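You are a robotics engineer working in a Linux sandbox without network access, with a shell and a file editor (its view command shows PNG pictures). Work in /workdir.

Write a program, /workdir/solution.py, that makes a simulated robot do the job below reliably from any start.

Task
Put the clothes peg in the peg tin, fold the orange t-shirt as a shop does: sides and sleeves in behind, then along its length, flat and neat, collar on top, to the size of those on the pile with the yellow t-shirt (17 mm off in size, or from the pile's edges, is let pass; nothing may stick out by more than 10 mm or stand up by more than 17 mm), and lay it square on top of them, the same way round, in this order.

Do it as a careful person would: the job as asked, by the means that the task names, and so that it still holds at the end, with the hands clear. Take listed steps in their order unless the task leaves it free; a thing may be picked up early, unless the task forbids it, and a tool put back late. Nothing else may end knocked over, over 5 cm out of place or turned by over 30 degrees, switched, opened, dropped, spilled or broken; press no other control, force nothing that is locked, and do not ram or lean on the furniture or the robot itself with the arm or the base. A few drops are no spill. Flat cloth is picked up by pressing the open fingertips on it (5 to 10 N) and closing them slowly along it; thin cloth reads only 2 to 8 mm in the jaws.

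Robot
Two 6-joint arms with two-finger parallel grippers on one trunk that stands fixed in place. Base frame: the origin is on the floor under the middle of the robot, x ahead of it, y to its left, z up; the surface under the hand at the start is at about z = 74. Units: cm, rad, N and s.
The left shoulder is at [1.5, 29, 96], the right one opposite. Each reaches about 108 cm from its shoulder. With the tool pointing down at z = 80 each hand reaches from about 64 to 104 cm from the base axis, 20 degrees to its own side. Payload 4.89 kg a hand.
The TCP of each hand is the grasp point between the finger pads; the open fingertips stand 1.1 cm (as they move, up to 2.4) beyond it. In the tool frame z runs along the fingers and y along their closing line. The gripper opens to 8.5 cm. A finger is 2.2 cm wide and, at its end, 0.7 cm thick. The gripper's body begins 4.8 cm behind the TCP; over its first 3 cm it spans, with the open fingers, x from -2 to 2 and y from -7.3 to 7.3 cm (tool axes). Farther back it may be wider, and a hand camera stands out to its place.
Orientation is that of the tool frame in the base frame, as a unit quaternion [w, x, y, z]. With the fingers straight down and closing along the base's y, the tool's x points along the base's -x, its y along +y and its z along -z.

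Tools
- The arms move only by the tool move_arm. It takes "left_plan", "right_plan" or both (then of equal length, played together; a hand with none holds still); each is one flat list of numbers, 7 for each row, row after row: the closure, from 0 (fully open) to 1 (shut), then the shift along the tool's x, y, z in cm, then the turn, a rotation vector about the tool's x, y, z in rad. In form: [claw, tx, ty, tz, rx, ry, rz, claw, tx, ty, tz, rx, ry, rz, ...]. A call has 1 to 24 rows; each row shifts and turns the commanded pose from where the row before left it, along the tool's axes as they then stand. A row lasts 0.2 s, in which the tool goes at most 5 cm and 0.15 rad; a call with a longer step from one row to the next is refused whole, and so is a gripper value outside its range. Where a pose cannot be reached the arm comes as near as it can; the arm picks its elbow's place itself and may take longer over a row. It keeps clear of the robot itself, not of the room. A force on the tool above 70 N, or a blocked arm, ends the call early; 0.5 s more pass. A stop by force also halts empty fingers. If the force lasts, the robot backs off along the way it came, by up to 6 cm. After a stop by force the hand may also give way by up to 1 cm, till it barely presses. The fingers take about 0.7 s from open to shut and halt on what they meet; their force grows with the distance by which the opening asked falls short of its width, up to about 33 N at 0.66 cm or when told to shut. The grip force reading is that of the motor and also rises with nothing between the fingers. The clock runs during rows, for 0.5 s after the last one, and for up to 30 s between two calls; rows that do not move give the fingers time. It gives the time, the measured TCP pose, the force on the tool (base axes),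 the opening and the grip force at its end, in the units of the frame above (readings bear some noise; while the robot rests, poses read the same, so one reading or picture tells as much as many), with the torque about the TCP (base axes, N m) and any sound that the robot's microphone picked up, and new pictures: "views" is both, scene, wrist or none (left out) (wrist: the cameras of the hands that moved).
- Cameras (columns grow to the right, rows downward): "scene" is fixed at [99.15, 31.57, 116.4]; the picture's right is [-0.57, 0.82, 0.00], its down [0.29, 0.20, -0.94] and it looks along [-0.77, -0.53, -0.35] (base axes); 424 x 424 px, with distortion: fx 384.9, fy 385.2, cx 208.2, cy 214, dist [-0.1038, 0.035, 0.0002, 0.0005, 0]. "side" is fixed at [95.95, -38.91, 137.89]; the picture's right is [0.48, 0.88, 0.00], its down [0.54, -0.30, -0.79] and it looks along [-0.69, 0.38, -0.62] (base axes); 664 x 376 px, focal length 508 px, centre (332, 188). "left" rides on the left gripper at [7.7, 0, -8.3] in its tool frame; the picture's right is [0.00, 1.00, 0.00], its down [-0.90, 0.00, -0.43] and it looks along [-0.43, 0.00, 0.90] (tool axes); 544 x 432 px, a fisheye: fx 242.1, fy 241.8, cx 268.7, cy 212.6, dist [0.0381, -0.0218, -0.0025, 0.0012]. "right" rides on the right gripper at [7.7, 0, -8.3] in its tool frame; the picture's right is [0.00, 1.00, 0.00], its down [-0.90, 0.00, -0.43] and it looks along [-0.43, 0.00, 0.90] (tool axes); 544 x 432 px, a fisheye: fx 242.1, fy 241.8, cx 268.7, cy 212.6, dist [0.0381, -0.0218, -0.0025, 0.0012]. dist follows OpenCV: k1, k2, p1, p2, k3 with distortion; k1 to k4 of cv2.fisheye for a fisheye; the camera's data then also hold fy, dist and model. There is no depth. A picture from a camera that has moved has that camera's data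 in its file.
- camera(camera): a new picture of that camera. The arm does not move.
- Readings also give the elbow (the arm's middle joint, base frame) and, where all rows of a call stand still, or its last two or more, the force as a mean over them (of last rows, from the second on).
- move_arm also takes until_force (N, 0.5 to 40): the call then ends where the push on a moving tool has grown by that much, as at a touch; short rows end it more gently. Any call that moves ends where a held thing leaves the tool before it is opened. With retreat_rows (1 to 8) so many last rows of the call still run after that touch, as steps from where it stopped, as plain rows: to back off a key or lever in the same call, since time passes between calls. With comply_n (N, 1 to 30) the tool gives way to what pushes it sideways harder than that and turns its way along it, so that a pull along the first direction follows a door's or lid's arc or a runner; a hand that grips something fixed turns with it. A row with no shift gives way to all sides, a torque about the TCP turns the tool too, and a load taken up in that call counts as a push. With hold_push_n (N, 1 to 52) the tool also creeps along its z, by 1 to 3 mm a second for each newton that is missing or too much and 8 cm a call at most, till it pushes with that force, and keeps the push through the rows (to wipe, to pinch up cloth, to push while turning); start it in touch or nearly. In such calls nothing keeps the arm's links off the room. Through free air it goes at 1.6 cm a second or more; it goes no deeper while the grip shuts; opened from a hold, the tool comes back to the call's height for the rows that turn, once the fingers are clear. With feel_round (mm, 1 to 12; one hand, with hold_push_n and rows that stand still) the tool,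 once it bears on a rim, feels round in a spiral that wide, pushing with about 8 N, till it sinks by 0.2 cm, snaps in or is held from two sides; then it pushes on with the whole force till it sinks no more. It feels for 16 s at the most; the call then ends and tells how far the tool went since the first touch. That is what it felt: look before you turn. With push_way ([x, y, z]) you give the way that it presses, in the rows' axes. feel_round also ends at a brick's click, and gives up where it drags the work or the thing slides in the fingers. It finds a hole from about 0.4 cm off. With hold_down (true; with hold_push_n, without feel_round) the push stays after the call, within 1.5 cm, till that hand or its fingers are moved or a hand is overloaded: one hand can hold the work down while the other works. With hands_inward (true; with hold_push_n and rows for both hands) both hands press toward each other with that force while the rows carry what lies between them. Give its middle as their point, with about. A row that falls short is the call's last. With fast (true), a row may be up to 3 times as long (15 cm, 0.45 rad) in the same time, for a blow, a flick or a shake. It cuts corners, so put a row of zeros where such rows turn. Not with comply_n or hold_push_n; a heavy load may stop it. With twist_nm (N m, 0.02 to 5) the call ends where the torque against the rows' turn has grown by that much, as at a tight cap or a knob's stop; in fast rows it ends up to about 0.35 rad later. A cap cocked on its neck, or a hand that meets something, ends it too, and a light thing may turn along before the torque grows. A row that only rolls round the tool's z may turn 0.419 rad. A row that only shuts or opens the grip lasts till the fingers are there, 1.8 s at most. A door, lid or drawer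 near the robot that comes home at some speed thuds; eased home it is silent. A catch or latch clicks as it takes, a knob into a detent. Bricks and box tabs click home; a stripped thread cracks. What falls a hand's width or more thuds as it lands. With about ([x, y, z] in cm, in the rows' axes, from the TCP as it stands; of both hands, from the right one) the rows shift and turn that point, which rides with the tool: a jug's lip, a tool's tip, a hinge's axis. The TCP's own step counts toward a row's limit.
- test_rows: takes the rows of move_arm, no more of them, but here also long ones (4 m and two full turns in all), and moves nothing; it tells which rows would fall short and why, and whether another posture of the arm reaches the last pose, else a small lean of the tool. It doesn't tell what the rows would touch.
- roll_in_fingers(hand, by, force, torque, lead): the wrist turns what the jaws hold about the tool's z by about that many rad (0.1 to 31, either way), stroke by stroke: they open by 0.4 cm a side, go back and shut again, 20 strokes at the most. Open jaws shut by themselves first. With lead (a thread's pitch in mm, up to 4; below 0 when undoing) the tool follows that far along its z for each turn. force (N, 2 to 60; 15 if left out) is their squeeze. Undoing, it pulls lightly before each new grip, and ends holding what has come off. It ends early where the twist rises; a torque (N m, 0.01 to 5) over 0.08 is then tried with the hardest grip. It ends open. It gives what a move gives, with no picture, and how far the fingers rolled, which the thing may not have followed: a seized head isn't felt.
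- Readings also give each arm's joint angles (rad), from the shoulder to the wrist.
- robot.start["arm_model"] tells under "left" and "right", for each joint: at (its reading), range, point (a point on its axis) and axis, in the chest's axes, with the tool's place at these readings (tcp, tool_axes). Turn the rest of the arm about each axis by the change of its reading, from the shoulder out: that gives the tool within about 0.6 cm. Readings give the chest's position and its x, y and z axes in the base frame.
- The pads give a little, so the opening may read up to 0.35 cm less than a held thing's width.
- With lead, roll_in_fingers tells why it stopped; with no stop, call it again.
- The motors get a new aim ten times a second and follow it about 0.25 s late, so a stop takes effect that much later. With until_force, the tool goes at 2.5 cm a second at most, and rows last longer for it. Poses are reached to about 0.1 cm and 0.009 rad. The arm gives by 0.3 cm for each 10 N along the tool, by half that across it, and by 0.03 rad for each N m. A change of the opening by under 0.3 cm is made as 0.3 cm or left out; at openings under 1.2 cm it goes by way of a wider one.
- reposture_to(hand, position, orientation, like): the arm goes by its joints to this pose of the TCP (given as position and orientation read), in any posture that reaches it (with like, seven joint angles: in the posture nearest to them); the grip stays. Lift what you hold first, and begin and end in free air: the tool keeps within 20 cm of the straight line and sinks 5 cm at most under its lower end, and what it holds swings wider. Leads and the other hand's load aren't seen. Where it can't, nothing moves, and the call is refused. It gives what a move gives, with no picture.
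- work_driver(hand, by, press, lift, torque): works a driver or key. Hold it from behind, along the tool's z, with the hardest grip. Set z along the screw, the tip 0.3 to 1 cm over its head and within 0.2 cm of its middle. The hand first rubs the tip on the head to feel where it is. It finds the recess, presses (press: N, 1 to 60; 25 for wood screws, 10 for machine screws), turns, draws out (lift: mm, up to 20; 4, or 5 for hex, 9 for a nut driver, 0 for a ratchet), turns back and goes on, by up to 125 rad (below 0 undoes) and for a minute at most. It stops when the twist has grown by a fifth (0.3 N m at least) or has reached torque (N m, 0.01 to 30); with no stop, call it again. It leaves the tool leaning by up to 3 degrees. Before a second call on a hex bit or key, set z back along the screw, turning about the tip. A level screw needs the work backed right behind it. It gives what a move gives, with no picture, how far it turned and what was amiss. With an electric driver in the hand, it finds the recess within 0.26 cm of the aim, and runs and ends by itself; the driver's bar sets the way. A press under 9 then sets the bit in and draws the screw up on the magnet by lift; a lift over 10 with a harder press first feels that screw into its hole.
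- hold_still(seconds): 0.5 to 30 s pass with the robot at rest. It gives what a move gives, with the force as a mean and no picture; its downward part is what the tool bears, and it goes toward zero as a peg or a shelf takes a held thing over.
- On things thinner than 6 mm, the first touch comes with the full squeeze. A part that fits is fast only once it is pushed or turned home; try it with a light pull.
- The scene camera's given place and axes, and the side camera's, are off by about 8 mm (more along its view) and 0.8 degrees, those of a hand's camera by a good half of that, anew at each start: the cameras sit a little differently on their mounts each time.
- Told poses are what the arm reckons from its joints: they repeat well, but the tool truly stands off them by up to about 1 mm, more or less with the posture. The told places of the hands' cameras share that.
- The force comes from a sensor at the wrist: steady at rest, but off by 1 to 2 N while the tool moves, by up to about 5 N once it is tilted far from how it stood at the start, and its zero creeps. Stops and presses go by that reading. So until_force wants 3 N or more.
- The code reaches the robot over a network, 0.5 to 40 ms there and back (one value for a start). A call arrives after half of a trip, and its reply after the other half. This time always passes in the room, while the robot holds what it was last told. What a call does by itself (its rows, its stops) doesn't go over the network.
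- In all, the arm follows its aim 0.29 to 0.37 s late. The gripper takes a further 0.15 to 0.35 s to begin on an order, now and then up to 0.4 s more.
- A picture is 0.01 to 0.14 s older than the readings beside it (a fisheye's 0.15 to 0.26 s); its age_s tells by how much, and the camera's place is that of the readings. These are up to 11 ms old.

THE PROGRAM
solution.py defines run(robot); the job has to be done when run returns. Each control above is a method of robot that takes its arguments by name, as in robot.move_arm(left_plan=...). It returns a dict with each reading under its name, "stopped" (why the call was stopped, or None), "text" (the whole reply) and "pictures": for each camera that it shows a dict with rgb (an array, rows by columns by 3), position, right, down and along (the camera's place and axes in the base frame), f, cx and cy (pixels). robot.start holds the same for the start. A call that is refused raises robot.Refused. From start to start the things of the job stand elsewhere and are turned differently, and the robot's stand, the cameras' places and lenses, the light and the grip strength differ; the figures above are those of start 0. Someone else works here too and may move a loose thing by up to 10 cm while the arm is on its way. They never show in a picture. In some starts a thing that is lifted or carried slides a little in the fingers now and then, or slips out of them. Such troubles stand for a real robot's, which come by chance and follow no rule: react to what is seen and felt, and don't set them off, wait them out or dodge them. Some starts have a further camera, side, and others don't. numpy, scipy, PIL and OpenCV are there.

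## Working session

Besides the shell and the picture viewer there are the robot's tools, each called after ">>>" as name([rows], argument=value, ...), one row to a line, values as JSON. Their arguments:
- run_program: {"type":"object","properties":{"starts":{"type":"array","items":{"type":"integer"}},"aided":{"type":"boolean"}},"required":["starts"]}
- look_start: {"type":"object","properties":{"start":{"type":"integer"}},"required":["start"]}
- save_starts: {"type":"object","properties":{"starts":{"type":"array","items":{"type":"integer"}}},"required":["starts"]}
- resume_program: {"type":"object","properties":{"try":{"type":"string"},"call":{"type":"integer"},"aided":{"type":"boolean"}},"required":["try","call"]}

Start 0 reads:
clock: 0.0
left_position: [54.97, 10.94, 108.9]
left_orientation: [0.0, -0.001, 1.0, 0.0]
left_force: [0.0, 0.0, 0.0]
left_wrist_torque: [0.0, 0.0, 0.0]
left_gripper_width: 8.5
left_grasp_force: 0.0
left_joint angles: [0.332, 0.178, 0.0, 1.515, 1.693, 1.571, 0.333]
left_elbow: [12.89, 38.9, 137.78]
right_position: [53.59, -37.19, 103.4]
right_orientation: [0.0, -0.001, 1.0, -0.001]
right_force: [0.0, 0.0, 0.0]
right_wrist_torque: [0.0, 0.0, 0.0]
right_gripper_width: 8.5
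right_grasp_force: 0.0
right_joint angles: [-0.183, -0.042, 0.0, 1.894, 1.852, 1.573, -0.183]
right_elbow: [4.39, -41.02, 138.49]
chest position: [0.02, -0.01, 95.99]
chest axes: [[1.0, 0.0004, 0.0], [-0.0004, 1.0, 0.0], [0.0, 0.0, 1.0]]
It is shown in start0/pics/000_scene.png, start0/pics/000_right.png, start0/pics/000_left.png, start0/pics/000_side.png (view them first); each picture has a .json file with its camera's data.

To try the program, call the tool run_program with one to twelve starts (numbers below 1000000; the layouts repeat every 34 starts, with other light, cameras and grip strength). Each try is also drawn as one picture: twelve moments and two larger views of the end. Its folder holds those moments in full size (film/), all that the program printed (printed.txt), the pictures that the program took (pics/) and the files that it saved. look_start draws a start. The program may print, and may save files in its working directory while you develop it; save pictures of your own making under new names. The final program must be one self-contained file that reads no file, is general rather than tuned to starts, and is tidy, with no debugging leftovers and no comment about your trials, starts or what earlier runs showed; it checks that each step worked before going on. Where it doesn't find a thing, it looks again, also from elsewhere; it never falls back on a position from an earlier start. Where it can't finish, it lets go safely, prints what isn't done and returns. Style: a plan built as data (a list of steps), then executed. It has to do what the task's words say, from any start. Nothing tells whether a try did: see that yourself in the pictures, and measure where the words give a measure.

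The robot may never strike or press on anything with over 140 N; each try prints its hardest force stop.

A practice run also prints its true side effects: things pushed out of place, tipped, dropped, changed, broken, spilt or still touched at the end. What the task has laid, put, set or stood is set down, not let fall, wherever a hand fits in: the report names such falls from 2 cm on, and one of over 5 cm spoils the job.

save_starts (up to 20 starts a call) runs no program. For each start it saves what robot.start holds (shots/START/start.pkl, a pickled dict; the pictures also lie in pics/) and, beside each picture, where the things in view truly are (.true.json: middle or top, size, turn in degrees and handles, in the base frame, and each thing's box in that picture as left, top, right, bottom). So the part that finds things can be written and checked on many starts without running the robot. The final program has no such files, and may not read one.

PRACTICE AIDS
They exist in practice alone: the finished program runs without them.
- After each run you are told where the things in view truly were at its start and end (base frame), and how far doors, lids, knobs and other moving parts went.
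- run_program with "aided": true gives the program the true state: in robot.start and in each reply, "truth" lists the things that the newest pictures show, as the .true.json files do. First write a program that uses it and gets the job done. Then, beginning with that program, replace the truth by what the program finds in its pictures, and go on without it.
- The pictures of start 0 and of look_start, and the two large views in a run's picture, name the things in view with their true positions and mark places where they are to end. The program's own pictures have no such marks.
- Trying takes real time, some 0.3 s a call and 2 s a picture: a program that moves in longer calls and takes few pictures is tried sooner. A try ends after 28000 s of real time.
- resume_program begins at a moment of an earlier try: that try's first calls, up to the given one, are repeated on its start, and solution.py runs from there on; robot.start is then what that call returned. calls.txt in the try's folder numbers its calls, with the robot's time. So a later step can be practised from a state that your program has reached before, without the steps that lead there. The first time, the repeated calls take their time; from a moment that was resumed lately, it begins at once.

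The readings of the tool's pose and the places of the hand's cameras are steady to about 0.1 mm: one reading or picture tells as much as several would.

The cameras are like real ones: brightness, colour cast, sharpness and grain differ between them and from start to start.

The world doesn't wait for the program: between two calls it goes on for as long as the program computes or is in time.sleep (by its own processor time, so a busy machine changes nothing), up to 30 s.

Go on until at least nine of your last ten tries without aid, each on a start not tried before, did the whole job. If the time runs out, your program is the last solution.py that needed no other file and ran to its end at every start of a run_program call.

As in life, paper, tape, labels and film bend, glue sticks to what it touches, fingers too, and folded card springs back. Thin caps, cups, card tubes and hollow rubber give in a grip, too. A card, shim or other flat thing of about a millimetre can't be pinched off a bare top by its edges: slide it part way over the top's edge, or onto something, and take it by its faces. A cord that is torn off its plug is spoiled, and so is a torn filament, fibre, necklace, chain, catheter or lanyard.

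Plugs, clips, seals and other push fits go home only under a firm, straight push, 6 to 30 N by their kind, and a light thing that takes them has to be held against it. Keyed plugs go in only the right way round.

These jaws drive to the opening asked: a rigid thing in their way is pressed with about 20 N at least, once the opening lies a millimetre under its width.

```bash
cd /workdir; ls -laR . | head -50; cat start0/pics/*.json; nproc; free -g; python3 -V; pip list 2>/dev/null
```

```text
.:
total 16
drwxr-xr-x  4 agent agent 4096 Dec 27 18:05 .
drwxr-xr-x 22 root  root  4096 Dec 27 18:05 ..
drwxr-xr-x  2 agent agent 4096 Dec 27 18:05 pics
drwxr-xr-x  3 agent agent 4096 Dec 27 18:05 start0

./pics:
total 8
drwxr-xr-x 2 agent agent 4096 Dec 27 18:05 .
drwxr-xr-x 4 agent agent 4096 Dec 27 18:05 ..

./start0:
total 12
drwxr-xr-x 3 agent agent 4096 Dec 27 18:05 .
drwxr-xr-x 4 agent agent 4096 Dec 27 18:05 ..
drwxr-xr-x 2 agent agent 4096 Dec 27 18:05 pics

./start0/pics:
total 1340
drwxr-xr-x 2 agent agent   4096 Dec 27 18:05 .
drwxr-xr-x 3 agent agent   4096 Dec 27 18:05 ..
-rw-r--r-- 1 agent agent    271 Jan  1  1970 000_left.json
-rw-r--r-- 1 agent agent 298150 Jan  1  1970 000_left.png
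-rw-r--r-- 1 agent agent    271 Jan  1  1970 000_right.json
-rw-r--r-- 1 agent agent 331086 Jan  1  1970 000_right.png
-rw-r--r-- 1 agent agent    271 Jan  1  1970 000_scene.json
-rw-r--r-- 1 agent agent 292393 Jan  1  1970 000_scene.png
-rw-r--r-- 1 agent agent    195 Jan  1  1970 000_side.json
-rw-r--r-- 1 agent agent 420570 Jan  1  1970 000_side.png
{"position": [47.28, 11.03, 117.2], "right": [-0.0007, 1.0, -0.0016], "down": [0.9028, 0.0013, 0.4301], "along": [0.4301, -0.0012, -0.9028], "f": 242.1, "cx": 268.7, "cy": 212.6, "fy": 241.8, "dist": [0.0381, -0.0218, -0.0025, 0.0012], "model": "fisheye", "age_s": 0.191}{"position": [45.9, -37.24, 111.63], "right": [0.0001, 1.0, -0.0022], "down": [0.9027, 0.0008, 0.4303], "along": [0.4303, -0.0021, -0.9027], "f": 242.1, "cx": 268.7, "cy": 212.6, "fy": 241.8, "dist": [0.0381, -0.0218, -0.0025, 0.0012], "model": "fisheye", "age_s": 0.211}{"position": [99.15, 31.57, 116.4], "right": [-0.5701, 0.8216, 0.0], "down": [0.2878, 0.1997, -0.9366], "along": [-0.7695, -0.534, -0.3503], "f": 384.9, "cx": 208.2, "cy": 214.0, "fy": 385.2, "dist": [-0.1038, 0.035, 0.0002, 0.0005, 0], "model": "radial", "age_s": 0.026}{"position": [95.95, -38.91, 137.89], "right": [0.4812, 0.8766, 0.0], "down": [0.5393, -0.296, -0.7883], "along": [-0.6911, 0.3793, -0.6152], "f": 508.1, "cx": 332.0, "cy": 188.0, "age_s": 0.035}2
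               total        used        free      shared  buff/cache   available
Mem:               3           0           3           0           0           3
Swap:              0           0           0
Python 3.13.15
```

View /workdir/start0/pics/000_scene.png

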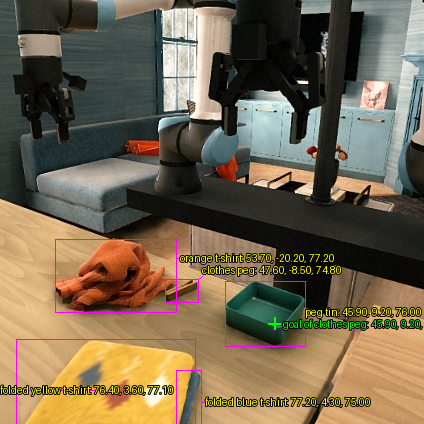

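View /workdir/start0/pics/000_side.png

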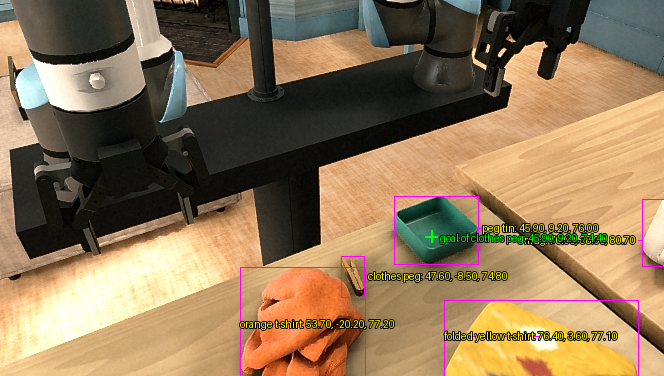

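View /workdir/start0/pics/000_left.png

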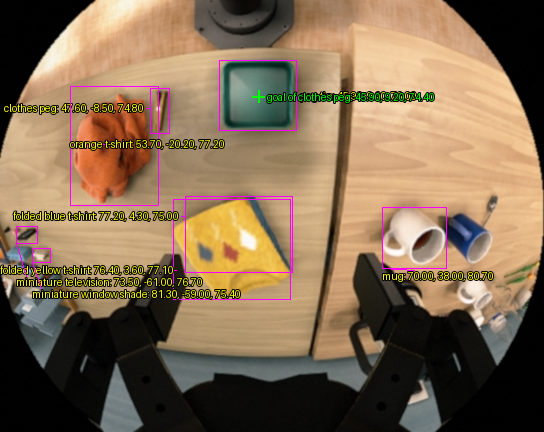

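View /workdir/start0/pics/000_right.png

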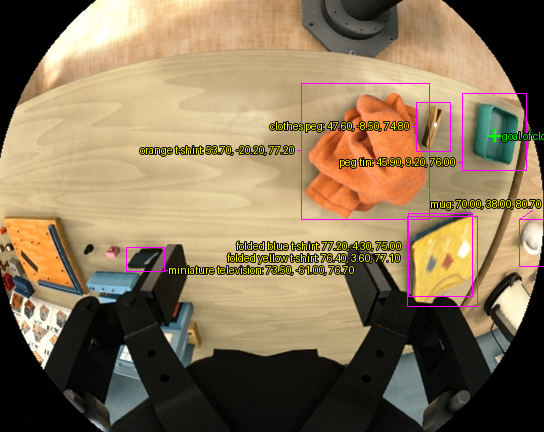

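>>> save_starts(starts=[0,1,2,3,4,5,6,7,8,9,10,11,12,13,14,15,16])

```text
shots/0: start.pkl, pics/000_scene.true.json, pics/000_right.true.json, pics/000_left.true.json, pics/000_side.true.json
shots/1: start.pkl, pics/000_scene.true.json, pics/000_right.true.json, pics/000_left.true.json, pics/000_side.true.json
shots/2: start.pkl, pics/000_scene.true.json, pics/000_right.true.json, pics/000_left.true.json, pics/000_side.true.json
shots/3: start.pkl, pics/000_scene.true.json, pics/000_right.true.json, pics/000_left.true.json, pics/000_side.true.json
shots/4: start.pkl, pics/000_scene.true.json, pics/000_right.true.json, pics/000_left.true.json, pics/000_side.true.json
shots/5: start.pkl, pics/000_scene.true.json, pics/000_right.true.json, pics/000_left.true.json, pics/000_side.true.json
shots/6: start.pkl, pics/000_scene.true.json, pics/000_right.true.json, pics/000_left.true.json, pics/000_side.true.json
shots/7: start.pkl, pics/000_scene.true.json, pics/000_right.true.json, pics/000_left.true.json, pics/000_side.true.json
shots/8: start.pkl, pics/000_scene.true.json, pics/000_right.true.json, pics/000_left.true.json, pics/000_side.true.json
shots/9: start.pkl, pics/000_scene.true.json, pics/000_right.true.json, pics/000_left.true.json, pics/000_side.true.json
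shots/10: start.pkl, pics/000_scene.true.json, pics/000_right.true.json, pics/000_left.true.json, pics/000_side.true.json
shots/11: start.pkl, pics/000_scene.true.json, pics/000_right.true.json, pics/000_left.true.json, pics/000_side.true.json
shots/12: start.pkl, pics/000_scene.true.json, pics/000_right.true.json, pics/000_left.true.json, pics/000_side.true.json
shots/13: start.pkl, pics/000_scene.true.json, pics/000_right.true.json, pics/000_left.true.json, pics/000_side.true.json
shots/14: start.pkl, pics/000_scene.true.json, pics/000_right.true.json, pics/000_left.true.json, pics/000_side.true.json
shots/15: start.pkl, pics/000_scene.true.json, pics/000_right.true.json, pics/000_left.true.json, pics/000_side.true.json
shots/16: start.pkl, pics/000_scene.true.json, pics/000_right.true.json, pics/000_left.true.json, pics/000_side.true.json
```

>>> save_starts(starts=[17,18,19,20,21,22,23,24,25,26,27,28,29,30,31,32,33])

```text
shots/17: start.pkl, pics/000_scene.true.json, pics/000_right.true.json, pics/000_left.true.json, pics/000_side.true.json
shots/18: start.pkl, pics/000_scene.true.json, pics/000_right.true.json, pics/000_left.true.json, pics/000_side.true.json
shots/19: start.pkl, pics/000_scene.true.json, pics/000_right.true.json, pics/000_left.true.json, pics/000_side.true.json
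shots/20: start.pkl, pics/000_scene.true.json, pics/000_right.true.json, pics/000_left.true.json, pics/000_side.true.json
shots/21: start.pkl, pics/000_scene.true.json, pics/000_right.true.json, pics/000_left.true.json, pics/000_side.true.json
shots/22: start.pkl, pics/000_scene.true.json, pics/000_right.true.json, pics/000_left.true.json, pics/000_side.true.json
shots/23: start.pkl, pics/000_scene.true.json, pics/000_right.true.json, pics/000_left.true.json, pics/000_side.true.json
shots/24: start.pkl, pics/000_scene.true.json, pics/000_right.true.json, pics/000_left.true.json, pics/000_side.true.json
shots/25: start.pkl, pics/000_scene.true.json, pics/000_right.true.json, pics/000_left.true.json, pics/000_side.true.json
shots/26: start.pkl, pics/000_scene.true.json, pics/000_right.true.json, pics/000_left.true.json, pics/000_side.true.json
shots/27: start.pkl, pics/000_scene.true.json, pics/000_right.true.json, pics/000_left.true.json, pics/000_side.true.json
shots/28: start.pkl, pics/000_scene.true.json, pics/000_right.true.json, pics/000_left.true.json, pics/000_side.true.json
shots/29: start.pkl, pics/000_scene.true.json, pics/000_right.true.json, pics/000_left.true.json, pics/000_side.true.json
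shots/30: start.pkl, pics/000_scene.true.json, pics/000_right.true.json, pics/000_left.true.json, pics/000_side.true.json
shots/31: start.pkl, pics/000_scene.true.json, pics/000_right.true.json, pics/000_left.true.json, pics/000_side.true.json
shots/32: start.pkl, pics/000_scene.true.json, pics/000_right.true.json, pics/000_left.true.json, pics/000_side.true.json
shots/33: start.pkl, pics/000_scene.true.json, pics/000_right.true.json, pics/000_left.true.json, pics/000_side.true.json
```

```bash
cd /workdir; ls shots/0 shots/0/pics; python3 -c "
import pickle,pprint
d=pickle.load(open('shots/0/start.pkl','rb'))
for k,v in d.items():
    if k=='pictures':
        for c,p in v.items(): print(c,{a:(b if a!='rgb' else b.shape) for a,b in p.items()})
    else: print(k, v)
"; cat shots/0/pics/000_right.true.json; python3 -c "
import numpy, scipy, cv2, PIL; print(numpy.__version__, scipy.__version__, cv2.__version__, PIL.__version__)"; python3 -c "
import pkgutil; print([m.name for m in pkgutil.iter_modules() if 'site-packages' in str(m.module_finder)])"; which gcc g++ cc clang
```

```text
shots/0:
pics
start.pkl

shots/0/pics:
000_left.json
000_left.png
000_left.true.json
000_right.json
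000_right.png
000_right.true.json
000_scene.json
000_scene.png
000_scene.true.json
000_side.json
000_side.png
000_side.true.json
stopped None
text clock: 0.0
left_position: [54.97, 10.94, 108.9]
left_orientation: [0.0, -0.001, 1.0, 0.0]
left_force: [0.0, 0.0, 0.0]
left_wrist_torque: [0.0, 0.0, 0.0]
left_gripper_width: 8.5
left_grasp_force: 0.0
left_joint angles: [0.332, 0.178, 0.0, 1.515, 1.693, 1.571, 0.333]
left_elbow: [12.89, 38.9, 137.78]
right_position: [53.59, -37.19, 103.4]
right_orientation: [0.0, -0.001, 1.0, -0.001]
right_force: [0.0, 0.0, 0.0]
right_wrist_torque: [0.0, 0.0, 0.0]
right_gripper_width: 8.5
right_grasp_force: 0.0
right_joint angles: [-0.183, -0.042, 0.0, 1.894, 1.852, 1.573, -0.183]
right_elbow: [4.39, -41.02, 138.49]
chest position: [0.02, -0.01, 95.99]
chest axes: [[1.0, 0.0004, 0.0], [-0.0004, 1.0, 0.0], [0.0, 0.0, 1.0]]
clock 0.0
left_position [54.97, 10.94, 108.9]
left_orientation [0.0, -0.001, 1.0, 0.0]
left_force [0.0, 0.0, 0.0]
left_wrist_torque [0.0, 0.0, 0.0]
left_gripper_width 8.5
left_grasp_force 0.0
left_joint angles [0.332, 0.178, 0.0, 1.515, 1.693, 1.571, 0.333]
left_elbow [12.89, 38.9, 137.78]
right_position [53.59, -37.19, 103.4]
right_orientation [0.0, -0.001, 1.0, -0.001]
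right_force [0.0, 0.0, 0.0]
right_wrist_torque [0.0, 0.0, 0.0]
right_gripper_width 8.5
right_grasp_force 0.0
right_joint angles [-0.183, -0.042, 0.0, 1.894, 1.852, 1.573, -0.183]
right_elbow [4.39, -41.02, 138.49]
chest position [0.02, -0.01, 95.99]
chest axes [[1.0, 0.0004, 0.0], [-0.0004, 1.0, 0.0], [0.0, 0.0, 1.0]]
scene {'position': array([ 99.15,  31.57, 116.4 ]), 'right': array([-0.5701,  0.8216,  0.    ]), 'down': array([ 0.2878,  0.1997, -0.9366]), 'along': array([-0.7695, -0.534 , -0.3503]), 'f': 384.9, 'cx': 208.2, 'cy': 214.0, 'fy': 385.2, 'dist': array([-0.1038,  0.035 ,  0.0002,  0.0005,  0.    ]), 'model': 'radial', 'age_s': 0.026, 'rgb': (424, 424, 3)}
right {'position': array([ 45.9 , -37.24, 111.63]), 'right': array([ 1.0e-04,  1.0e+00, -2.2e-03]), 'down': array([9.027e-01, 8.000e-04, 4.303e-01]), 'along': array([ 0.4303, -0.0021, -0.9027]), 'f': 242.1, 'cx': 268.7, 'cy': 212.6, 'fy': 241.8, 'dist': array([ 0.0381, -0.0218, -0.0025,  0.0012]), 'model': 'fisheye', 'age_s': 0.211, 'rgb': (432, 544, 3)}
left {'position': array([ 47.28,  11.03, 117.2 ]), 'right': array([-7.0e-04,  1.0e+00, -1.6e-03]), 'down': array([0.9028, 0.0013, 0.4301]), 'along': array([ 0.4301, -0.0012, -0.9028]), 'f': 242.1, 'cx': 268.7, 'cy': 212.6, 'fy': 241.8, 'dist': array([ 0.0381, -0.0218, -0.0025,  0.0012]), 'model': 'fisheye', 'age_s': 0.191, 'rgb': (432, 544, 3)}
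side {'position': array([ 95.95, -38.91, 137.89]), 'right': array([0.4812, 0.8766, 0.    ]), 'down': array([ 0.5393, -0.296 , -0.7883]), 'along': array([-0.6911,  0.3793, -0.6152]), 'f': 508.1, 'cx': 332.0, 'cy': 188.0, 'age_s': 0.035, 'rgb': (376, 664, 3)}
arm_model {'left': {'at': [0.33179, 0.1775, 0.0, 1.51442, 1.69245, 1.5701, 0.33336], 'range': [[-2.96706, 2.96706], [-1.65806, 1.95477], [0.0, 0.0], [0.03491, 2.86234], [-1.15192, 4.76475], [-2.96706, 2.96706], [-3.05433, 3.05433]], 'point': [[6.0, 42.0, 0.0], [1.5, 28.95, 0.0], [1.5, 28.95, 0.0], [12.87, 38.89, 41.83], [49.66, 26.22, 37.09], [45.52, 14.21, 37.09], [54.98, 10.94, 27.1]], 'axis': [[0.0, 0.0, -1.0], [0.3258, 0.9455, 0.0], [0.0, 0.0, 0.0], [0.3258, 0.9455, 0.0], [-0.3258, -0.9455, 0.0], [0.9455, -0.3258, 0.0005], [-0.0002, 0.0008, 1.0]], 'slides': [False, False, False, False, False, False, False], 'tcp': [54.98, 10.93, 12.89], 'tool_axes': [[-1.0, -0.0015, -0.0002], [-0.0015, 1.0, -0.0008], [0.0002, -0.0008, -1.0]]}, 'right': {'at': [-0.18326, -0.04206, 0.0, 1.89368, 1.85267, 1.57237, -0.18396], 'range': [[-2.96706, 2.96706], [-1.65806, 1.95477], [0.0, 0.0], [0.03491, 2.86234], [-1.15192, 4.76475], [-2.96706, 2.96706], [-3.05433, 3.05433]], 'point': [[6.0, -42.0, 0.0], [8.51, -28.43, 0.0], [8.51, -28.43, 0.0], [4.37, -40.99, 42.46], [41.41, -47.85, 31.6], [43.72, -35.36, 31.6], [53.56, -37.2, 21.61]], 'axis': [[0.0, 0.0, 1.0], [0.1822, 0.9833, 0.0], [0.0, 0.0, 0.0], [0.1822, 0.9833, 0.0], [-0.1822, -0.9833, 0.0], [-0.9833, 0.1822, -0.001], [0.0007, -0.0016, -1.0]], 'slides': [False, False, False, False, False, False, False], 'tcp': [53.57, -37.22, 7.4], 'tool_axes': [[-1.0, -0.0008, -0.0007], [-0.0008, 1.0, -0.0016], [0.0007, -0.0016, -1.0]]}}
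{"time_s": 0.0, "things": [{"name": "clothes peg", "centre": [47.6, -8.5, 74.8], "size": [7.6, 1.8, 1.6], "yaw": 168.0, "tilt": 0, "foot_top_z": [74.0, 75.6], "box": [416, 102, 450, 151]}, {"name": "peg tin", "top": [45.9, 9.2, 74.4], "size": [10.4, 10.4], "yaw": -91.0}, {"name": "orange t-shirt", "centre": [53.7, -20.2, 77.2], "corners": [[42.9, -17.0, 74.4], [60.5, -31.0, 74.8], [64.3, -22.8, 74.2], [45.0, -11.7, 74.3]], "top_z": 85.1, "own_corners": [[46.0, -22.1, 74.1], [53.0, -20.0, 74.1], [60.3, -29.0, 74.1], [47.0, -13.6, 74.1]], "lies_open": 0.2, "neck": [62.4, -21.0, 74.5], "box": [301, 83, 429, 219]}, {"name": "peg tin", "centre": [45.9, 9.2, 76.0], "size": [11.0, 11.0, 4.0], "yaw": -91.0, "tilt": 0, "foot_top_z": [74.0, 78.0], "box": [462, 93, 526, 170]}, {"name": "folded yellow t-shirt", "centre": [76.4, 3.6, 77.1], "size": [18.9, 22.9, 2.1], "yaw": -66.0, "tilt": 0, "foot_top_z": [76.1, 78.2], "box": [407, 216, 477, 306]}, {"name": "folded blue t-shirt", "centre": [77.2, 4.3, 75.0], "size": [18.9, 22.9, 2.1], "yaw": -69.0, "tilt": 0, "foot_top_z": [73.8, 76.2], "box": [408, 213, 472, 296]}, {"name": "miniature television", "centre": [73.5, -61.0, 76.7], "size": [6.8, 1.4, 5.4], "yaw": -86.0, "tilt": 0, "foot_top_z": [74.0, 79.4], "box": [126, 247, 164, 271]}, {"name": "mug", "centre": [70.0, 38.0, 80.7], "size": [11.6, 7.8, 9.5], "yaw": -70.0, "tilt": 0, "foot_top_z": [76.0, 85.5], "handles": [[71.8, 33.0, 81.5]], "box": [519, 219, 546, 266]}, {"name": "miniature window shade", "centre": [81.3, -59.0, 75.4], "size": [6.6, 2.1, 2.8], "yaw": -88.0, "tilt": 0, "foot_top_z": [74.0, 76.8]}]}2.3.5 1.16.1 4.12.0 12.3.0
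['OpenGL', 'PIL', 'absl', 'etils', 'fsspec', 'glfw', 'importlib_resources', 'mujoco', 'numpy', 'scipy', 'typing_extensions', 'zipp']which: no gcc in (/usr/local/sbin:/usr/local/bin:/usr/sbin:/usr/bin:/sbin:/bin)
which: no g++ in (/usr/local/sbin:/usr/local/bin:/usr/sbin:/usr/bin:/sbin:/bin)
which: no cc in (/usr/local/sbin:/usr/local/bin:/usr/sbin:/usr/bin:/sbin:/bin)
which: no clang in (/usr/local/sbin:/usr/local/bin:/usr/sbin:/usr/bin:/sbin:/bin)
```

>>> look_start(start=1)

```text
clock: 0.0
left_position: [59.92, 32.48, 102.75]
left_orientation: [0.001, 0.0, 1.0, 0.0]
left_force: [0.0, 0.0, 0.0]
left_wrist_torque: [0.0, 0.0, 0.0]
left_gripper_width: 8.52
left_grasp_force: 0.0
left_joint angles: [-0.072, 0.129, 0.0, 1.73, 1.861, 1.571, -0.072]
left_elbow: [11.49, 41.7, 138.11]
right_position: [53.69, -16.11, 106.43]
right_orientation: [0.0, 0.0, 1.0, 0.001]
right_force: [0.0, 0.0, 0.0]
right_wrist_torque: [0.0, 0.0, 0.0]
right_gripper_width: 8.52
right_grasp_force: 0.1
right_joint angles: [0.248, 0.098, 0.0, 1.67, 1.768, 1.569, 0.248]
right_elbow: [9.79, -40.29, 138.32]
chest position: [0.0, -0.0, 96.01]
chest axes: [[1.0, 0.0, 0.0], [0.0, 1.0, 0.0], [0.0, 0.0, 1.0]]
pictures: runs/003_start1/pics/000_scene.png, runs/003_start1/pics/000_right.png, runs/003_start1/pics/000_left.png, runs/003_start1/pics/000_side.png
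```

```bash
cd /workdir; mkdir -p dev; cat > dev/summ.py <<'E'
import json,glob,pickle
for s in range(34):
    T={}
    for f in glob.glob(f'shots/{s}/pics/*.true.json'):
        for t in json.load(open(f))['things']:
            if 'centre' in t: T[t['name']]=t
    d=pickle.load(open(f'shots/{s}/start.pkl','rb'))
    print('==',s,list(d['pictures']),d['left_position'],d['right_position'], d['chest position'])
    for n,t in T.items():
        print('   ',n,{k:v for k,v in t.items() if k in('centre','size','yaw','foot_top_z','lies_open','top_z') and (k!='foot_top_z' or 'shirt' in n)})
E
python3 dev/summ.py | head -150
```

```text
== 0 ['scene', 'right', 'left', 'side'] [54.97, 10.94, 108.9] [53.59, -37.19, 103.4] [0.02, -0.01, 95.99]
    clothes peg {'centre': [47.6, -8.5, 74.8], 'size': [7.6, 1.8, 1.6], 'yaw': 168.0}
    orange t-shirt {'centre': [53.7, -20.2, 77.2], 'top_z': 85.1, 'lies_open': 0.2}
    peg tin {'centre': [45.9, 9.2, 76.0], 'size': [11.0, 11.0, 4.0], 'yaw': -91.0}
    folded yellow t-shirt {'centre': [76.4, 3.6, 77.1], 'size': [18.9, 22.9, 2.1], 'yaw': -66.0, 'foot_top_z': [76.1, 78.2]}
    folded blue t-shirt {'centre': [77.2, 4.3, 75.0], 'size': [18.9, 22.9, 2.1], 'yaw': -69.0, 'foot_top_z': [73.8, 76.2]}
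    miniature television {'centre': [73.5, -61.0, 76.7], 'size': [6.8, 1.4, 5.4], 'yaw': -86.0}
    mug {'centre': [70.0, 38.0, 80.7], 'size': [11.6, 7.8, 9.5], 'yaw': -70.0}
    miniature window shade {'centre': [81.3, -59.0, 75.4], 'size': [6.6, 2.1, 2.8], 'yaw': -88.0}
== 1 ['scene', 'right', 'left', 'side'] [59.92, 32.48, 102.75] [53.69, -16.11, 106.43] [0.0, -0.0, 96.01]
    clothes peg {'centre': [36.3, 7.1, 74.8], 'size': [7.6, 1.8, 1.6], 'yaw': -117.0}
    orange t-shirt {'centre': [52.2, -10.3, 77.2], 'top_z': 85.1, 'lies_open': 0.21}
    mug {'centre': [60.0, 64.0, 80.7], 'size': [11.6, 7.8, 9.5], 'yaw': -120.0}
    kettle switch {'centre': [74.3, 47.3, 79.8]}
    kettle lid {'centre': [84.1, 52.5, 97.5]}
    folded yellow t-shirt {'centre': [60.9, 12.7, 77.1], 'size': [18.9, 22.9, 2.1], 'yaw': -62.0, 'foot_top_z': [76.1, 78.2]}
    folded blue t-shirt {'centre': [61.5, 13.2, 75.0], 'size': [18.9, 22.9, 2.1], 'yaw': -64.0, 'foot_top_z': [73.8, 76.2]}
    kettle {'centre': [84.0, 49.7, 87.4], 'size': [21.9, 15.6, 19.6], 'yaw': -90.0}
    peg tin {'centre': [37.7, 25.9, 76.0], 'size': [11.0, 11.0, 4.0], 'yaw': -91.0}
    kettle base {'centre': [84.0, 52.8, 77.1], 'size': [17.9, 17.9, 2.3], 'yaw': -90.0}
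== 2 ['scene', 'right', 'left', 'side'] [54.1, 14.69, 106.89] [65.24, -38.74, 104.46] [-0.0, 0.02, 95.98]
    clothes peg {'centre': [48.3, -10.4, 74.8], 'size': [7.6, 1.8, 1.6], 'yaw': -20.0}
    orange t-shirt {'centre': [60.5, -20.7, 77.2], 'top_z': 85.1, 'lies_open': 0.2}
    peg tin {'centre': [45.7, 15.6, 76.0], 'size': [11.0, 11.0, 4.0], 'yaw': -96.0}
    miniature television {'centre': [73.5, -61.0, 76.7], 'size': [6.8, 1.4, 5.4], 'yaw': -86.0}
    miniature window shade {'centre': [81.3, -59.0, 75.4], 'size': [6.6, 2.1, 2.8], 'yaw': -88.0}
    miniature fireplace {'centre': [89.2, -59.0, 81.5], 'size': [8.4, 3.0, 15.0], 'yaw': -84.0}
    mug {'centre': [70.0, 38.0, 80.7], 'size': [11.6, 7.8, 9.5], 'yaw': -70.0}
    folded yellow t-shirt {'centre': [76.9, 0.5, 77.1], 'size': [18.9, 22.9, 2.1], 'yaw': -115.0, 'foot_top_z': [76.1, 78.2]}
    folded blue t-shirt {'centre': [77.8, 0.9, 75.0], 'size': [18.9, 22.9, 2.1], 'yaw': -117.0, 'foot_top_z': [73.8, 76.2]}
    miniature canvas {'centre': [73.5, -70.5, 75.3], 'size': [2.4, 1.2, 2.6], 'yaw': -90.0}
== 3 ['scene', 'right', 'left', 'side'] [60.39, 12.86, 102.98] [51.96, -30.63, 102.2] [0.0, 0.01, 95.99]
    clothes peg {'centre': [37.1, -3.6, 74.8], 'size': [7.6, 1.8, 1.6], 'yaw': -150.0}
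    orange t-shirt {'centre': [53.2, -20.4, 77.2], 'top_z': 85.1, 'lies_open': 0.2}
    folded yellow t-shirt {'centre': [67.0, 0.2, 77.1], 'size': [18.9, 22.9, 2.1], 'yaw': -76.0, 'foot_top_z': [76.1, 78.2]}
    folded blue t-shirt {'centre': [68.0, 1.5, 75.0], 'size': [18.9, 22.9, 2.1], 'yaw': -79.0, 'foot_top_z': [73.8, 76.2]}
    peg tin {'centre': [38.3, 18.6, 76.0], 'size': [11.0, 11.0, 4.0], 'yaw': -89.0}
    miniature television {'centre': [63.5, -56.0, 76.7], 'size': [6.8, 1.4, 5.4], 'yaw': -86.0}
    mug {'centre': [60.0, 43.0, 80.7], 'size': [11.6, 7.8, 9.5], 'yaw': -70.0}
    kettle switch {'centre': [74.3, 42.3, 79.8]}
    miniature window shade {'centre': [71.3, -54.0, 75.4], 'size': [6.6, 2.1, 2.8], 'yaw': -88.0}
    miniature fireplace {'centre': [79.2, -54.0, 81.5], 'size': [8.4, 3.0, 15.0], 'yaw': -84.0}
    kettle lid {'centre': [84.1, 47.5, 97.5]}
    kettle {'centre': [84.0, 44.7, 87.4], 'size': [21.9, 15.6, 19.6], 'yaw': -90.0}
== 4 ['scene', 'right', 'left', 'side'] [53.63, 16.3, 102.54] [53.34, -35.66, 107.82] [-0.01, 0.0, 96.01]
    clothes peg {'centre': [59.5, -7.7, 74.8], 'size': [7.6, 1.8, 1.6], 'yaw': 80.0}
    orange t-shirt {'centre': [76.0, -21.2, 77.2], 'top_z': 85.1, 'lies_open': 0.21}
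    peg tin {'centre': [61.4, 18.2, 76.0], 'size': [11.0, 11.0, 4.0], 'yaw': -97.0}
    folded yellow t-shirt {'centre': [84.4, 7.4, 77.1], 'size': [18.9, 22.9, 2.1], 'yaw': -104.0, 'foot_top_z': [76.1, 78.2]}
    folded blue t-shirt {'centre': [85.3, 7.3, 75.0], 'size': [18.9, 22.9, 2.1], 'yaw': -106.0, 'foot_top_z': [73.8, 76.2]}
== 5 ['scene', 'right', 'left', 'side'] [58.42, 18.69, 109.12] [62.46, -31.92, 105.86] [-0.01, 0.01, 96.01]
    clothes peg {'centre': [40.6, 0.7, 74.8], 'size': [7.6, 1.8, 1.6], 'yaw': 12.0}
    orange t-shirt {'centre': [59.1, -20.9, 77.2], 'top_z': 85.1, 'lies_open': 0.2}
    folded yellow t-shirt {'centre': [66.1, 7.7, 77.1], 'size': [18.9, 22.9, 2.1], 'yaw': -100.0, 'foot_top_z': [76.1, 78.2]}
    folded blue t-shirt {'centre': [67.1, 7.4, 75.0], 'size': [18.9, 22.9, 2.1], 'yaw': -102.0, 'foot_top_z': [73.8, 76.2]}
    peg tin {'centre': [43.0, 19.9, 76.0], 'size': [11.0, 11.0, 4.0], 'yaw': -14.0}
    miniature television {'centre': [68.5, -56.0, 76.7], 'size': [6.8, 1.4, 5.4], 'yaw': -86.0}
    mug {'centre': [65.0, 43.0, 80.7], 'size': [11.6, 7.8, 9.5], 'yaw': -70.0}
    miniature fireplace {'centre': [84.2, -54.0, 81.5], 'size': [8.4, 3.0, 15.0], 'yaw': -84.0}
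    miniature window shade {'centre': [76.3, -54.0, 75.4], 'size': [6.6, 2.1, 2.8], 'yaw': -88.0}
    kettle switch {'centre': [79.3, 42.3, 79.8]}
== 6 ['scene', 'right', 'left', 'side'] [53.76, 26.32, 108.86] [63.68, -25.92, 106.47] [0.02, 0.02, 96.0]
    clothes peg {'centre': [49.7, 0.4, 74.8], 'size': [7.6, 1.8, 1.6], 'yaw': 166.0}
    orange t-shirt {'centre': [61.4, -14.7, 77.2], 'top_z': 85.1, 'lies_open': 0.21}
    peg tin {'centre': [47.8, 24.8, 76.0], 'size': [11.0, 11.0, 4.0], 'yaw': -86.0}
    mug {'centre': [70.0, 48.0, 80.7], 'size': [11.6, 7.8, 9.5], 'yaw': -70.0}
    miniature television {'centre': [73.5, -51.0, 76.7], 'size': [6.8, 1.4, 5.4], 'yaw': -86.0}
    miniature window shade {'centre': [81.3, -49.0, 75.4], 'size': [6.6, 2.1, 2.8], 'yaw': -88.0}
    miniature fireplace {'centre': [89.2, -49.0, 81.5], 'size': [8.4, 3.0, 15.0], 'yaw': -84.0}
    folded yellow t-shirt {'centre': [78.2, 10.5, 77.1], 'size': [18.9, 22.9, 2.1], 'yaw': -106.0, 'foot_top_z': [76.1, 78.2]}
    folded blue t-shirt {'centre': [79.2, 10.5, 75.0], 'size': [18.9, 22.9, 2.1], 'yaw': -108.0, 'foot_top_z': [73.8, 76.2]}
== 7 ['scene', 'right', 'left', 'side'] [54.88, 11.27, 105.53] [50.13, -44.29, 107.87] [0.01, -0.0, 95.99]
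    clothes peg {'centre': [47.0, -4.2, 74.8], 'size': [7.6, 1.8, 1.6], 'yaw': 56.0}
    orange t-shirt {'centre': [50.5, -25.4, 77.2], 'top_z': 85.1, 'lies_open': 0.2}
    folded yellow t-shirt {'centre': [66.5, 0.8, 77.1], 'size': [18.9, 22.9, 2.1], 'yaw': -94.0, 'foot_top_z': [76.1, 78.2]}
    peg tin {'centre': [41.3, 8.9, 76.0], 'size': [11.0, 11.0, 4.0], 'yaw': -73.0}
    folded blue t-shirt {'centre': [67.5, 0.7, 75.0], 'size': [18.9, 22.9, 2.1], 'yaw': -97.0, 'foot_top_z': [73.8, 76.2]}
    mug {'centre': [65.0, 33.0, 80.7], 'size': [11.6, 7.8, 9.5], 'yaw': -70.0}
    kettle switch {'centre': [79.3, 32.3, 79.8]}
    miniature television {'centre': [68.5, -66.0, 76.7], 'size': [6.8, 1.4, 5.4], 'yaw': -86.0}
    kettle lid {'centre': [89.0, 37.5, 97.5]}
== 8 ['scene', 'right', 'left', 'side'] [51.96, 21.05, 104.29] [67.11, -30.14, 102.84] [-0.0, 0.01, 96.0]
    clothes peg {'centre': [60.2, 3.3, 74.8], 'size': [7.6, 1.8, 1.6], 'yaw': -14.0}
    orange t-shirt {'centre': [80.0, -10.3, 77.2], 'top_z': 85.1, 'lies_open': 0.21}
    peg tin {'centre': [61.7, 29.8, 76.0], 'size': [11.0, 11.0, 4.0], 'yaw': -83.0}
    miniature television {'centre': [88.5, -46.0, 76.7], 'size': [6.8, 1.4, 5.4], 'yaw': -86.0}
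    miniature window shade {'centre': [96.3, -44.0, 75.4], 'size': [6.6, 2.1, 2.8], 'yaw': -88.0}
    miniature canvas {'centre': [88.5, -55.5, 75.3], 'size': [2.4, 1.2, 2.6], 'yaw': -90.0}
    folded yellow t-shirt {'centre': [85.2, 18.2, 77.1], 'size': [18.9, 22.9, 2.1], 'yaw': -82.0, 'foot_top_z': [76.1, 78.2]}
    folded blue t-shirt {'centre': [86.3, 19.2, 75.0], 'size': [18.9, 22.9, 2.1], 'yaw': -85.0, 'foot_top_z': [73.8, 76.2]}
== 9 ['scene', 'right', 'left', 'side'] [55.23, 9.52, 101.68] [52.19, -31.25, 106.65] [0.01, 0.0, 95.98]
    clothes peg {'centre': [47.4, -5.6, 74.8], 'size': [7.6, 1.8, 1.6], 'yaw': 46.0}
    orange t-shirt {'centre': [46.5, -23.8, 77.2], 'top_z': 85.1, 'lies_open': 0.21}
    folded yellow t-shirt {'centre': [66.8, 0.5, 77.1], 'size': [18.9, 22.9, 2.1], 'yaw': -105.0, 'foot_top_z': [76.1, 78.2]}
    peg tin {'centre': [43.6, 12.9, 76.0], 'size': [11.0, 11.0, 4.0], 'yaw': -103.0}
    folded blue t-shirt {'centre': [67.7, 0.5, 75.0], 'size': [18.9, 22.9, 2.1], 'yaw': -107.0, 'foot_top_z': [73.8, 76.2]}
    mug {'centre': [65.0, 38.0, 80.7], 'size': [11.6, 7.8, 9.5], 'yaw': -70.0}
    kettle switch {'centre': [79.3, 37.3, 79.8]}
== 10 ['scene', 'right', 'left', 'side'] [61.46, 19.11, 108.05] [55.96, -33.14, 102.08] [-0.0, 0.0, 95.99]
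    clothes peg {'centre': [66.1, 0.9, 74.8], 'size': [7.6, 1.8, 1.6], 'yaw': 25.0}
    orange t-shirt {'centre': [72.0, -23.3, 77.2], 'top_z': 85.1, 'lies_open': 0.2}
    peg tin {'centre': [67.5, 14.3, 76.0], 'size': [11.0, 11.0, 4.0], 'yaw': -85.0}
    mug {'centre': [90.0, 38.0, 80.7], 'size': [11.6, 7.8, 9.5], 'yaw': -70.0}
== 11 ['scene', 'right', 'left', 'side'] [64.43, 5.57, 101.11] [60.49, -44.11, 109.75] [-0.02, -0.0, 95.99]
    clothes peg {'centre': [40.9, -8.9, 74.8], 'size': [7.6, 1.8, 1.6], 'yaw': 6.0}
    orange t-shirt {'centre': [54.5, -25.5, 77.2], 'top_z': 85.1, 'lies_open': 0.21}
    folded yellow t-shirt {'centre': [63.3, -3.2, 77.1], 'size': [18.9, 22.9, 2.1], 'yaw': -64.0, 'foot_top_z': [76.1, 78.2]}
    folded blue t-shirt {'centre': [64.0, -2.7, 75.0], 'size': [18.9, 22.9, 2.1], 'yaw': -67.0, 'foot_top_z': [73.8, 76.2]}
    peg tin {'centre': [40.5, 6.6, 76.0], 'size': [11.0, 11.0, 4.0], 'yaw': -97.0}
    mug {'centre': [65.0, 33.0, 80.7], 'size': [11.6, 7.8, 9.5], 'yaw': -70.0}
    kettle switch {'centre': [79.3, 32.3, 79.8]}
    miniature television {'centre': [68.5, -66.0, 76.7], 'size': [6.8, 1.4, 5.4], 'yaw': -86.0}
    kettle lid {'centre': [89.1, 37.5, 97.5]}
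    miniature fireplace {'centre': [84.2, -64.0, 81.5], 'size': [8.4, 3.0, 15.0], 'yaw': -84.0}
    kettle {'centre': [89.0, 34.7, 87.4], 'size': [21.9, 15.6, 19.6], 'yaw': -90.0}
    miniature window shade {'centre': [76.3, -64.0, 75.4], 'size': [6.6, 2.1, 2.8], 'yaw': -88.0}
== 12 ['scene', 'right', 'left', 'side'] [62.8, 26.34, 106.76] [62.73, -24.07, 109.78] [0.01, -0.0, 95.99]
    clothes peg {'centre': [45.0, 5.1, 74.8], 'size': [7.6, 1.8, 1.6], 'yaw': -11.0}
    orange t-shirt {'centre': [50.7, -11.6, 77.2], 'top_z': 85.1, 'lies_open': 0.21}
    folded yellow t-shirt {'centre': [66.9, 11.3, 77.1], 'size': [18.9, 22.9, 2.1], 'yaw': -65.0, 'foot_top_z': [76.1, 78.2]}
    kettle lid {'centre': [84.1, 52.5, 97.5]}
    folded blue t-shirt {'centre': [67.6, 11.9, 75.0], 'size': [18.9, 22.9, 2.1], 'yaw': -67.0, 'foot_top_z': [73.8, 76.2]}
    mug {'centre': [60.0, 48.0, 80.7], 'size': [11.6, 7.8, 9.5], 'yaw': -70.0}
    kettle switch {'centre': [74.3, 47.3, 79.8]}
    kettle {'centre': [84.0, 49.7, 87.4], 'size': [21.9, 15.6, 19.6], 'yaw': -90.0}
    peg tin {'centre': [38.1, 21.9, 76.0], 'size': [11.0, 11.0, 4.0], 'yaw': -80.0}
    miniature fireplace {'centre': [79.2, -49.0, 81.5], 'size': [8.4, 3.0, 15.0], 'yaw': -84.0}
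    miniature television {'centre': [63.5, -51.0, 76.7], 'size': [6.8, 1.4, 5.4], 'yaw': -86.0}
    miniature window shade {'centre': [71.3, -49.0, 75.4], 'size': [6.6, 2.1, 2.8], 'yaw': -88.0}
== 13 ['scene', 'right', 'left', 'side'] [64.29, 26.22, 107.83] [67.45, -43.82, 100.26] [-0.0, 0.01, 95.99]
    clothes peg {'centre': [43.3, 3.2, 74.8], 'size': [7.6, 1.8, 1.6], 'yaw': 161.0}
    orange t-shirt {'centre': [55.1, -11.4, 77.2], 'top_z': 85.1, 'lies_open': 0.21}
    miniature television {'centre': [68.5, -56.0, 76.7], 'size': [6.8, 1.4, 5.4], 'yaw': -86.0}
    miniature fireplace {'centre': [84.2, -54.0, 81.5], 'size': [8.4, 3.0, 15.0], 'yaw': -84.0}
    miniature window shade {'centre': [76.3, -54.0, 75.4], 'size': [6.6, 2.1, 2.8], 'yaw': -88.0}
    miniature canvas {'centre': [68.5, -65.5, 75.3], 'size': [2.4, 1.2, 2.6], 'yaw': -90.0}
    mug {'centre': [65.0, 43.0, 80.7], 'size': [11.6, 7.8, 9.5], 'yaw': -70.0}
    kettle lid {'centre': [89.1, 47.5, 97.5]}
    miniature cabinet {'centre': [76.5, -68.0, 76.8], 'size': [13.5, 2.4, 5.7], 'yaw': -86.0}
    miniature window wall {'centre': [92.4, -61.5, 82.1], 'size': [19.2, 0.8, 15.0], 'yaw': -90.0}
    folded yellow t-shirt {'centre': [70.4, 9.4, 77.1], 'size': [18.9, 22.9, 2.1], 'yaw': -76.0, 'foot_top_z': [76.1, 78.2]}
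    kettle switch {'centre': [79.3, 42.3, 79.8]}
    folded blue t-shirt {'centre': [71.4, 10.6, 75.0], 'size': [18.9, 22.9, 2.1], 'yaw': -79.0, 'foot_top_z': [73.8, 76.2]}
    miniature bookshelf {'centre': [83.8, -69.0, 75.4], 'size': [13.0, 3.1, 2.8], 'yaw': -90.0}
    kettle {'centre': [89.0, 44.7, 87.4], 'size': [21.9, 15.6, 19.6], 'yaw': -90.0}
== 14 ['scene', 'right', 'left', 'side'] [59.14, 22.09, 103.62] [60.14, -28.5, 106.16] [-0.01, 0.01, 96.01]
    clothes peg {'centre': [55.6, 8.0, 74.8], 'size': [7.6, 1.8, 1.6], 'yaw': 27.0}
    orange t-shirt {'centre': [66.3, -24.9, 77.2], 'top_z': 85.1, 'lies_open': 0.21}
    peg tin {'centre': [52.4, 19.4, 76.0], 'size': [11.0, 11.0, 4.0], 'yaw': -85.0}
    mug {'centre': [75.0, 43.0, 80.7], 'size': [11.6, 7.8, 9.5], 'yaw': -70.0}Traceback (most recent call last):
  File "/workdir/dev/summ.py", line 10, in <module>
    print('   ',n,{k:v for k,v in t.items() if k in('centre','size','yaw','foot_top_z','lies_open','top_z') and (k!='foot_top_z' or 'shirt' in n)})
    ~~~~~^^^^^^^^^^^^^^^^^^^^^^^^^^^^^^^^^^^^^^^^^^^^^^^^^^^^^^^^^^^^^^^^^^^^^^^^^^^^^^^^^^^^^^^^^^^^^^^^^^^^^^^^^^^^^^^^^^^^^^^^^^^^^^^^^^^^^^^^^^
BrokenPipeError: [Errno 32] Broken pipe
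```

```bash
cd /workdir; cat > dev/mont.py <<'E'
import pickle,cv2,numpy as np
for b in range(0,34,6):
    rows=[]
    ims=[]
    for s in range(b,min(b+6,34)):
        d=pickle.load(open(f'shots/{s}/start.pkl','rb'))
        im=np.hstack([d['pictures'][c]['rgb'] for c in('right','left')])[:,:,::-1].copy()
        cv2.putText(im,str(s),(5,30),0,1,(255,255,255),2)
        ims.append(im)
    while len(ims)<6: ims.append(ims[0]*0)
    M=np.vstack([np.hstack(ims[i:i+2]) for i in range(0,6,2)])
    cv2.imwrite(f'dev/m{b}.jpg',M)
E
python3 dev/mont.py
```

```text
(no output)
```

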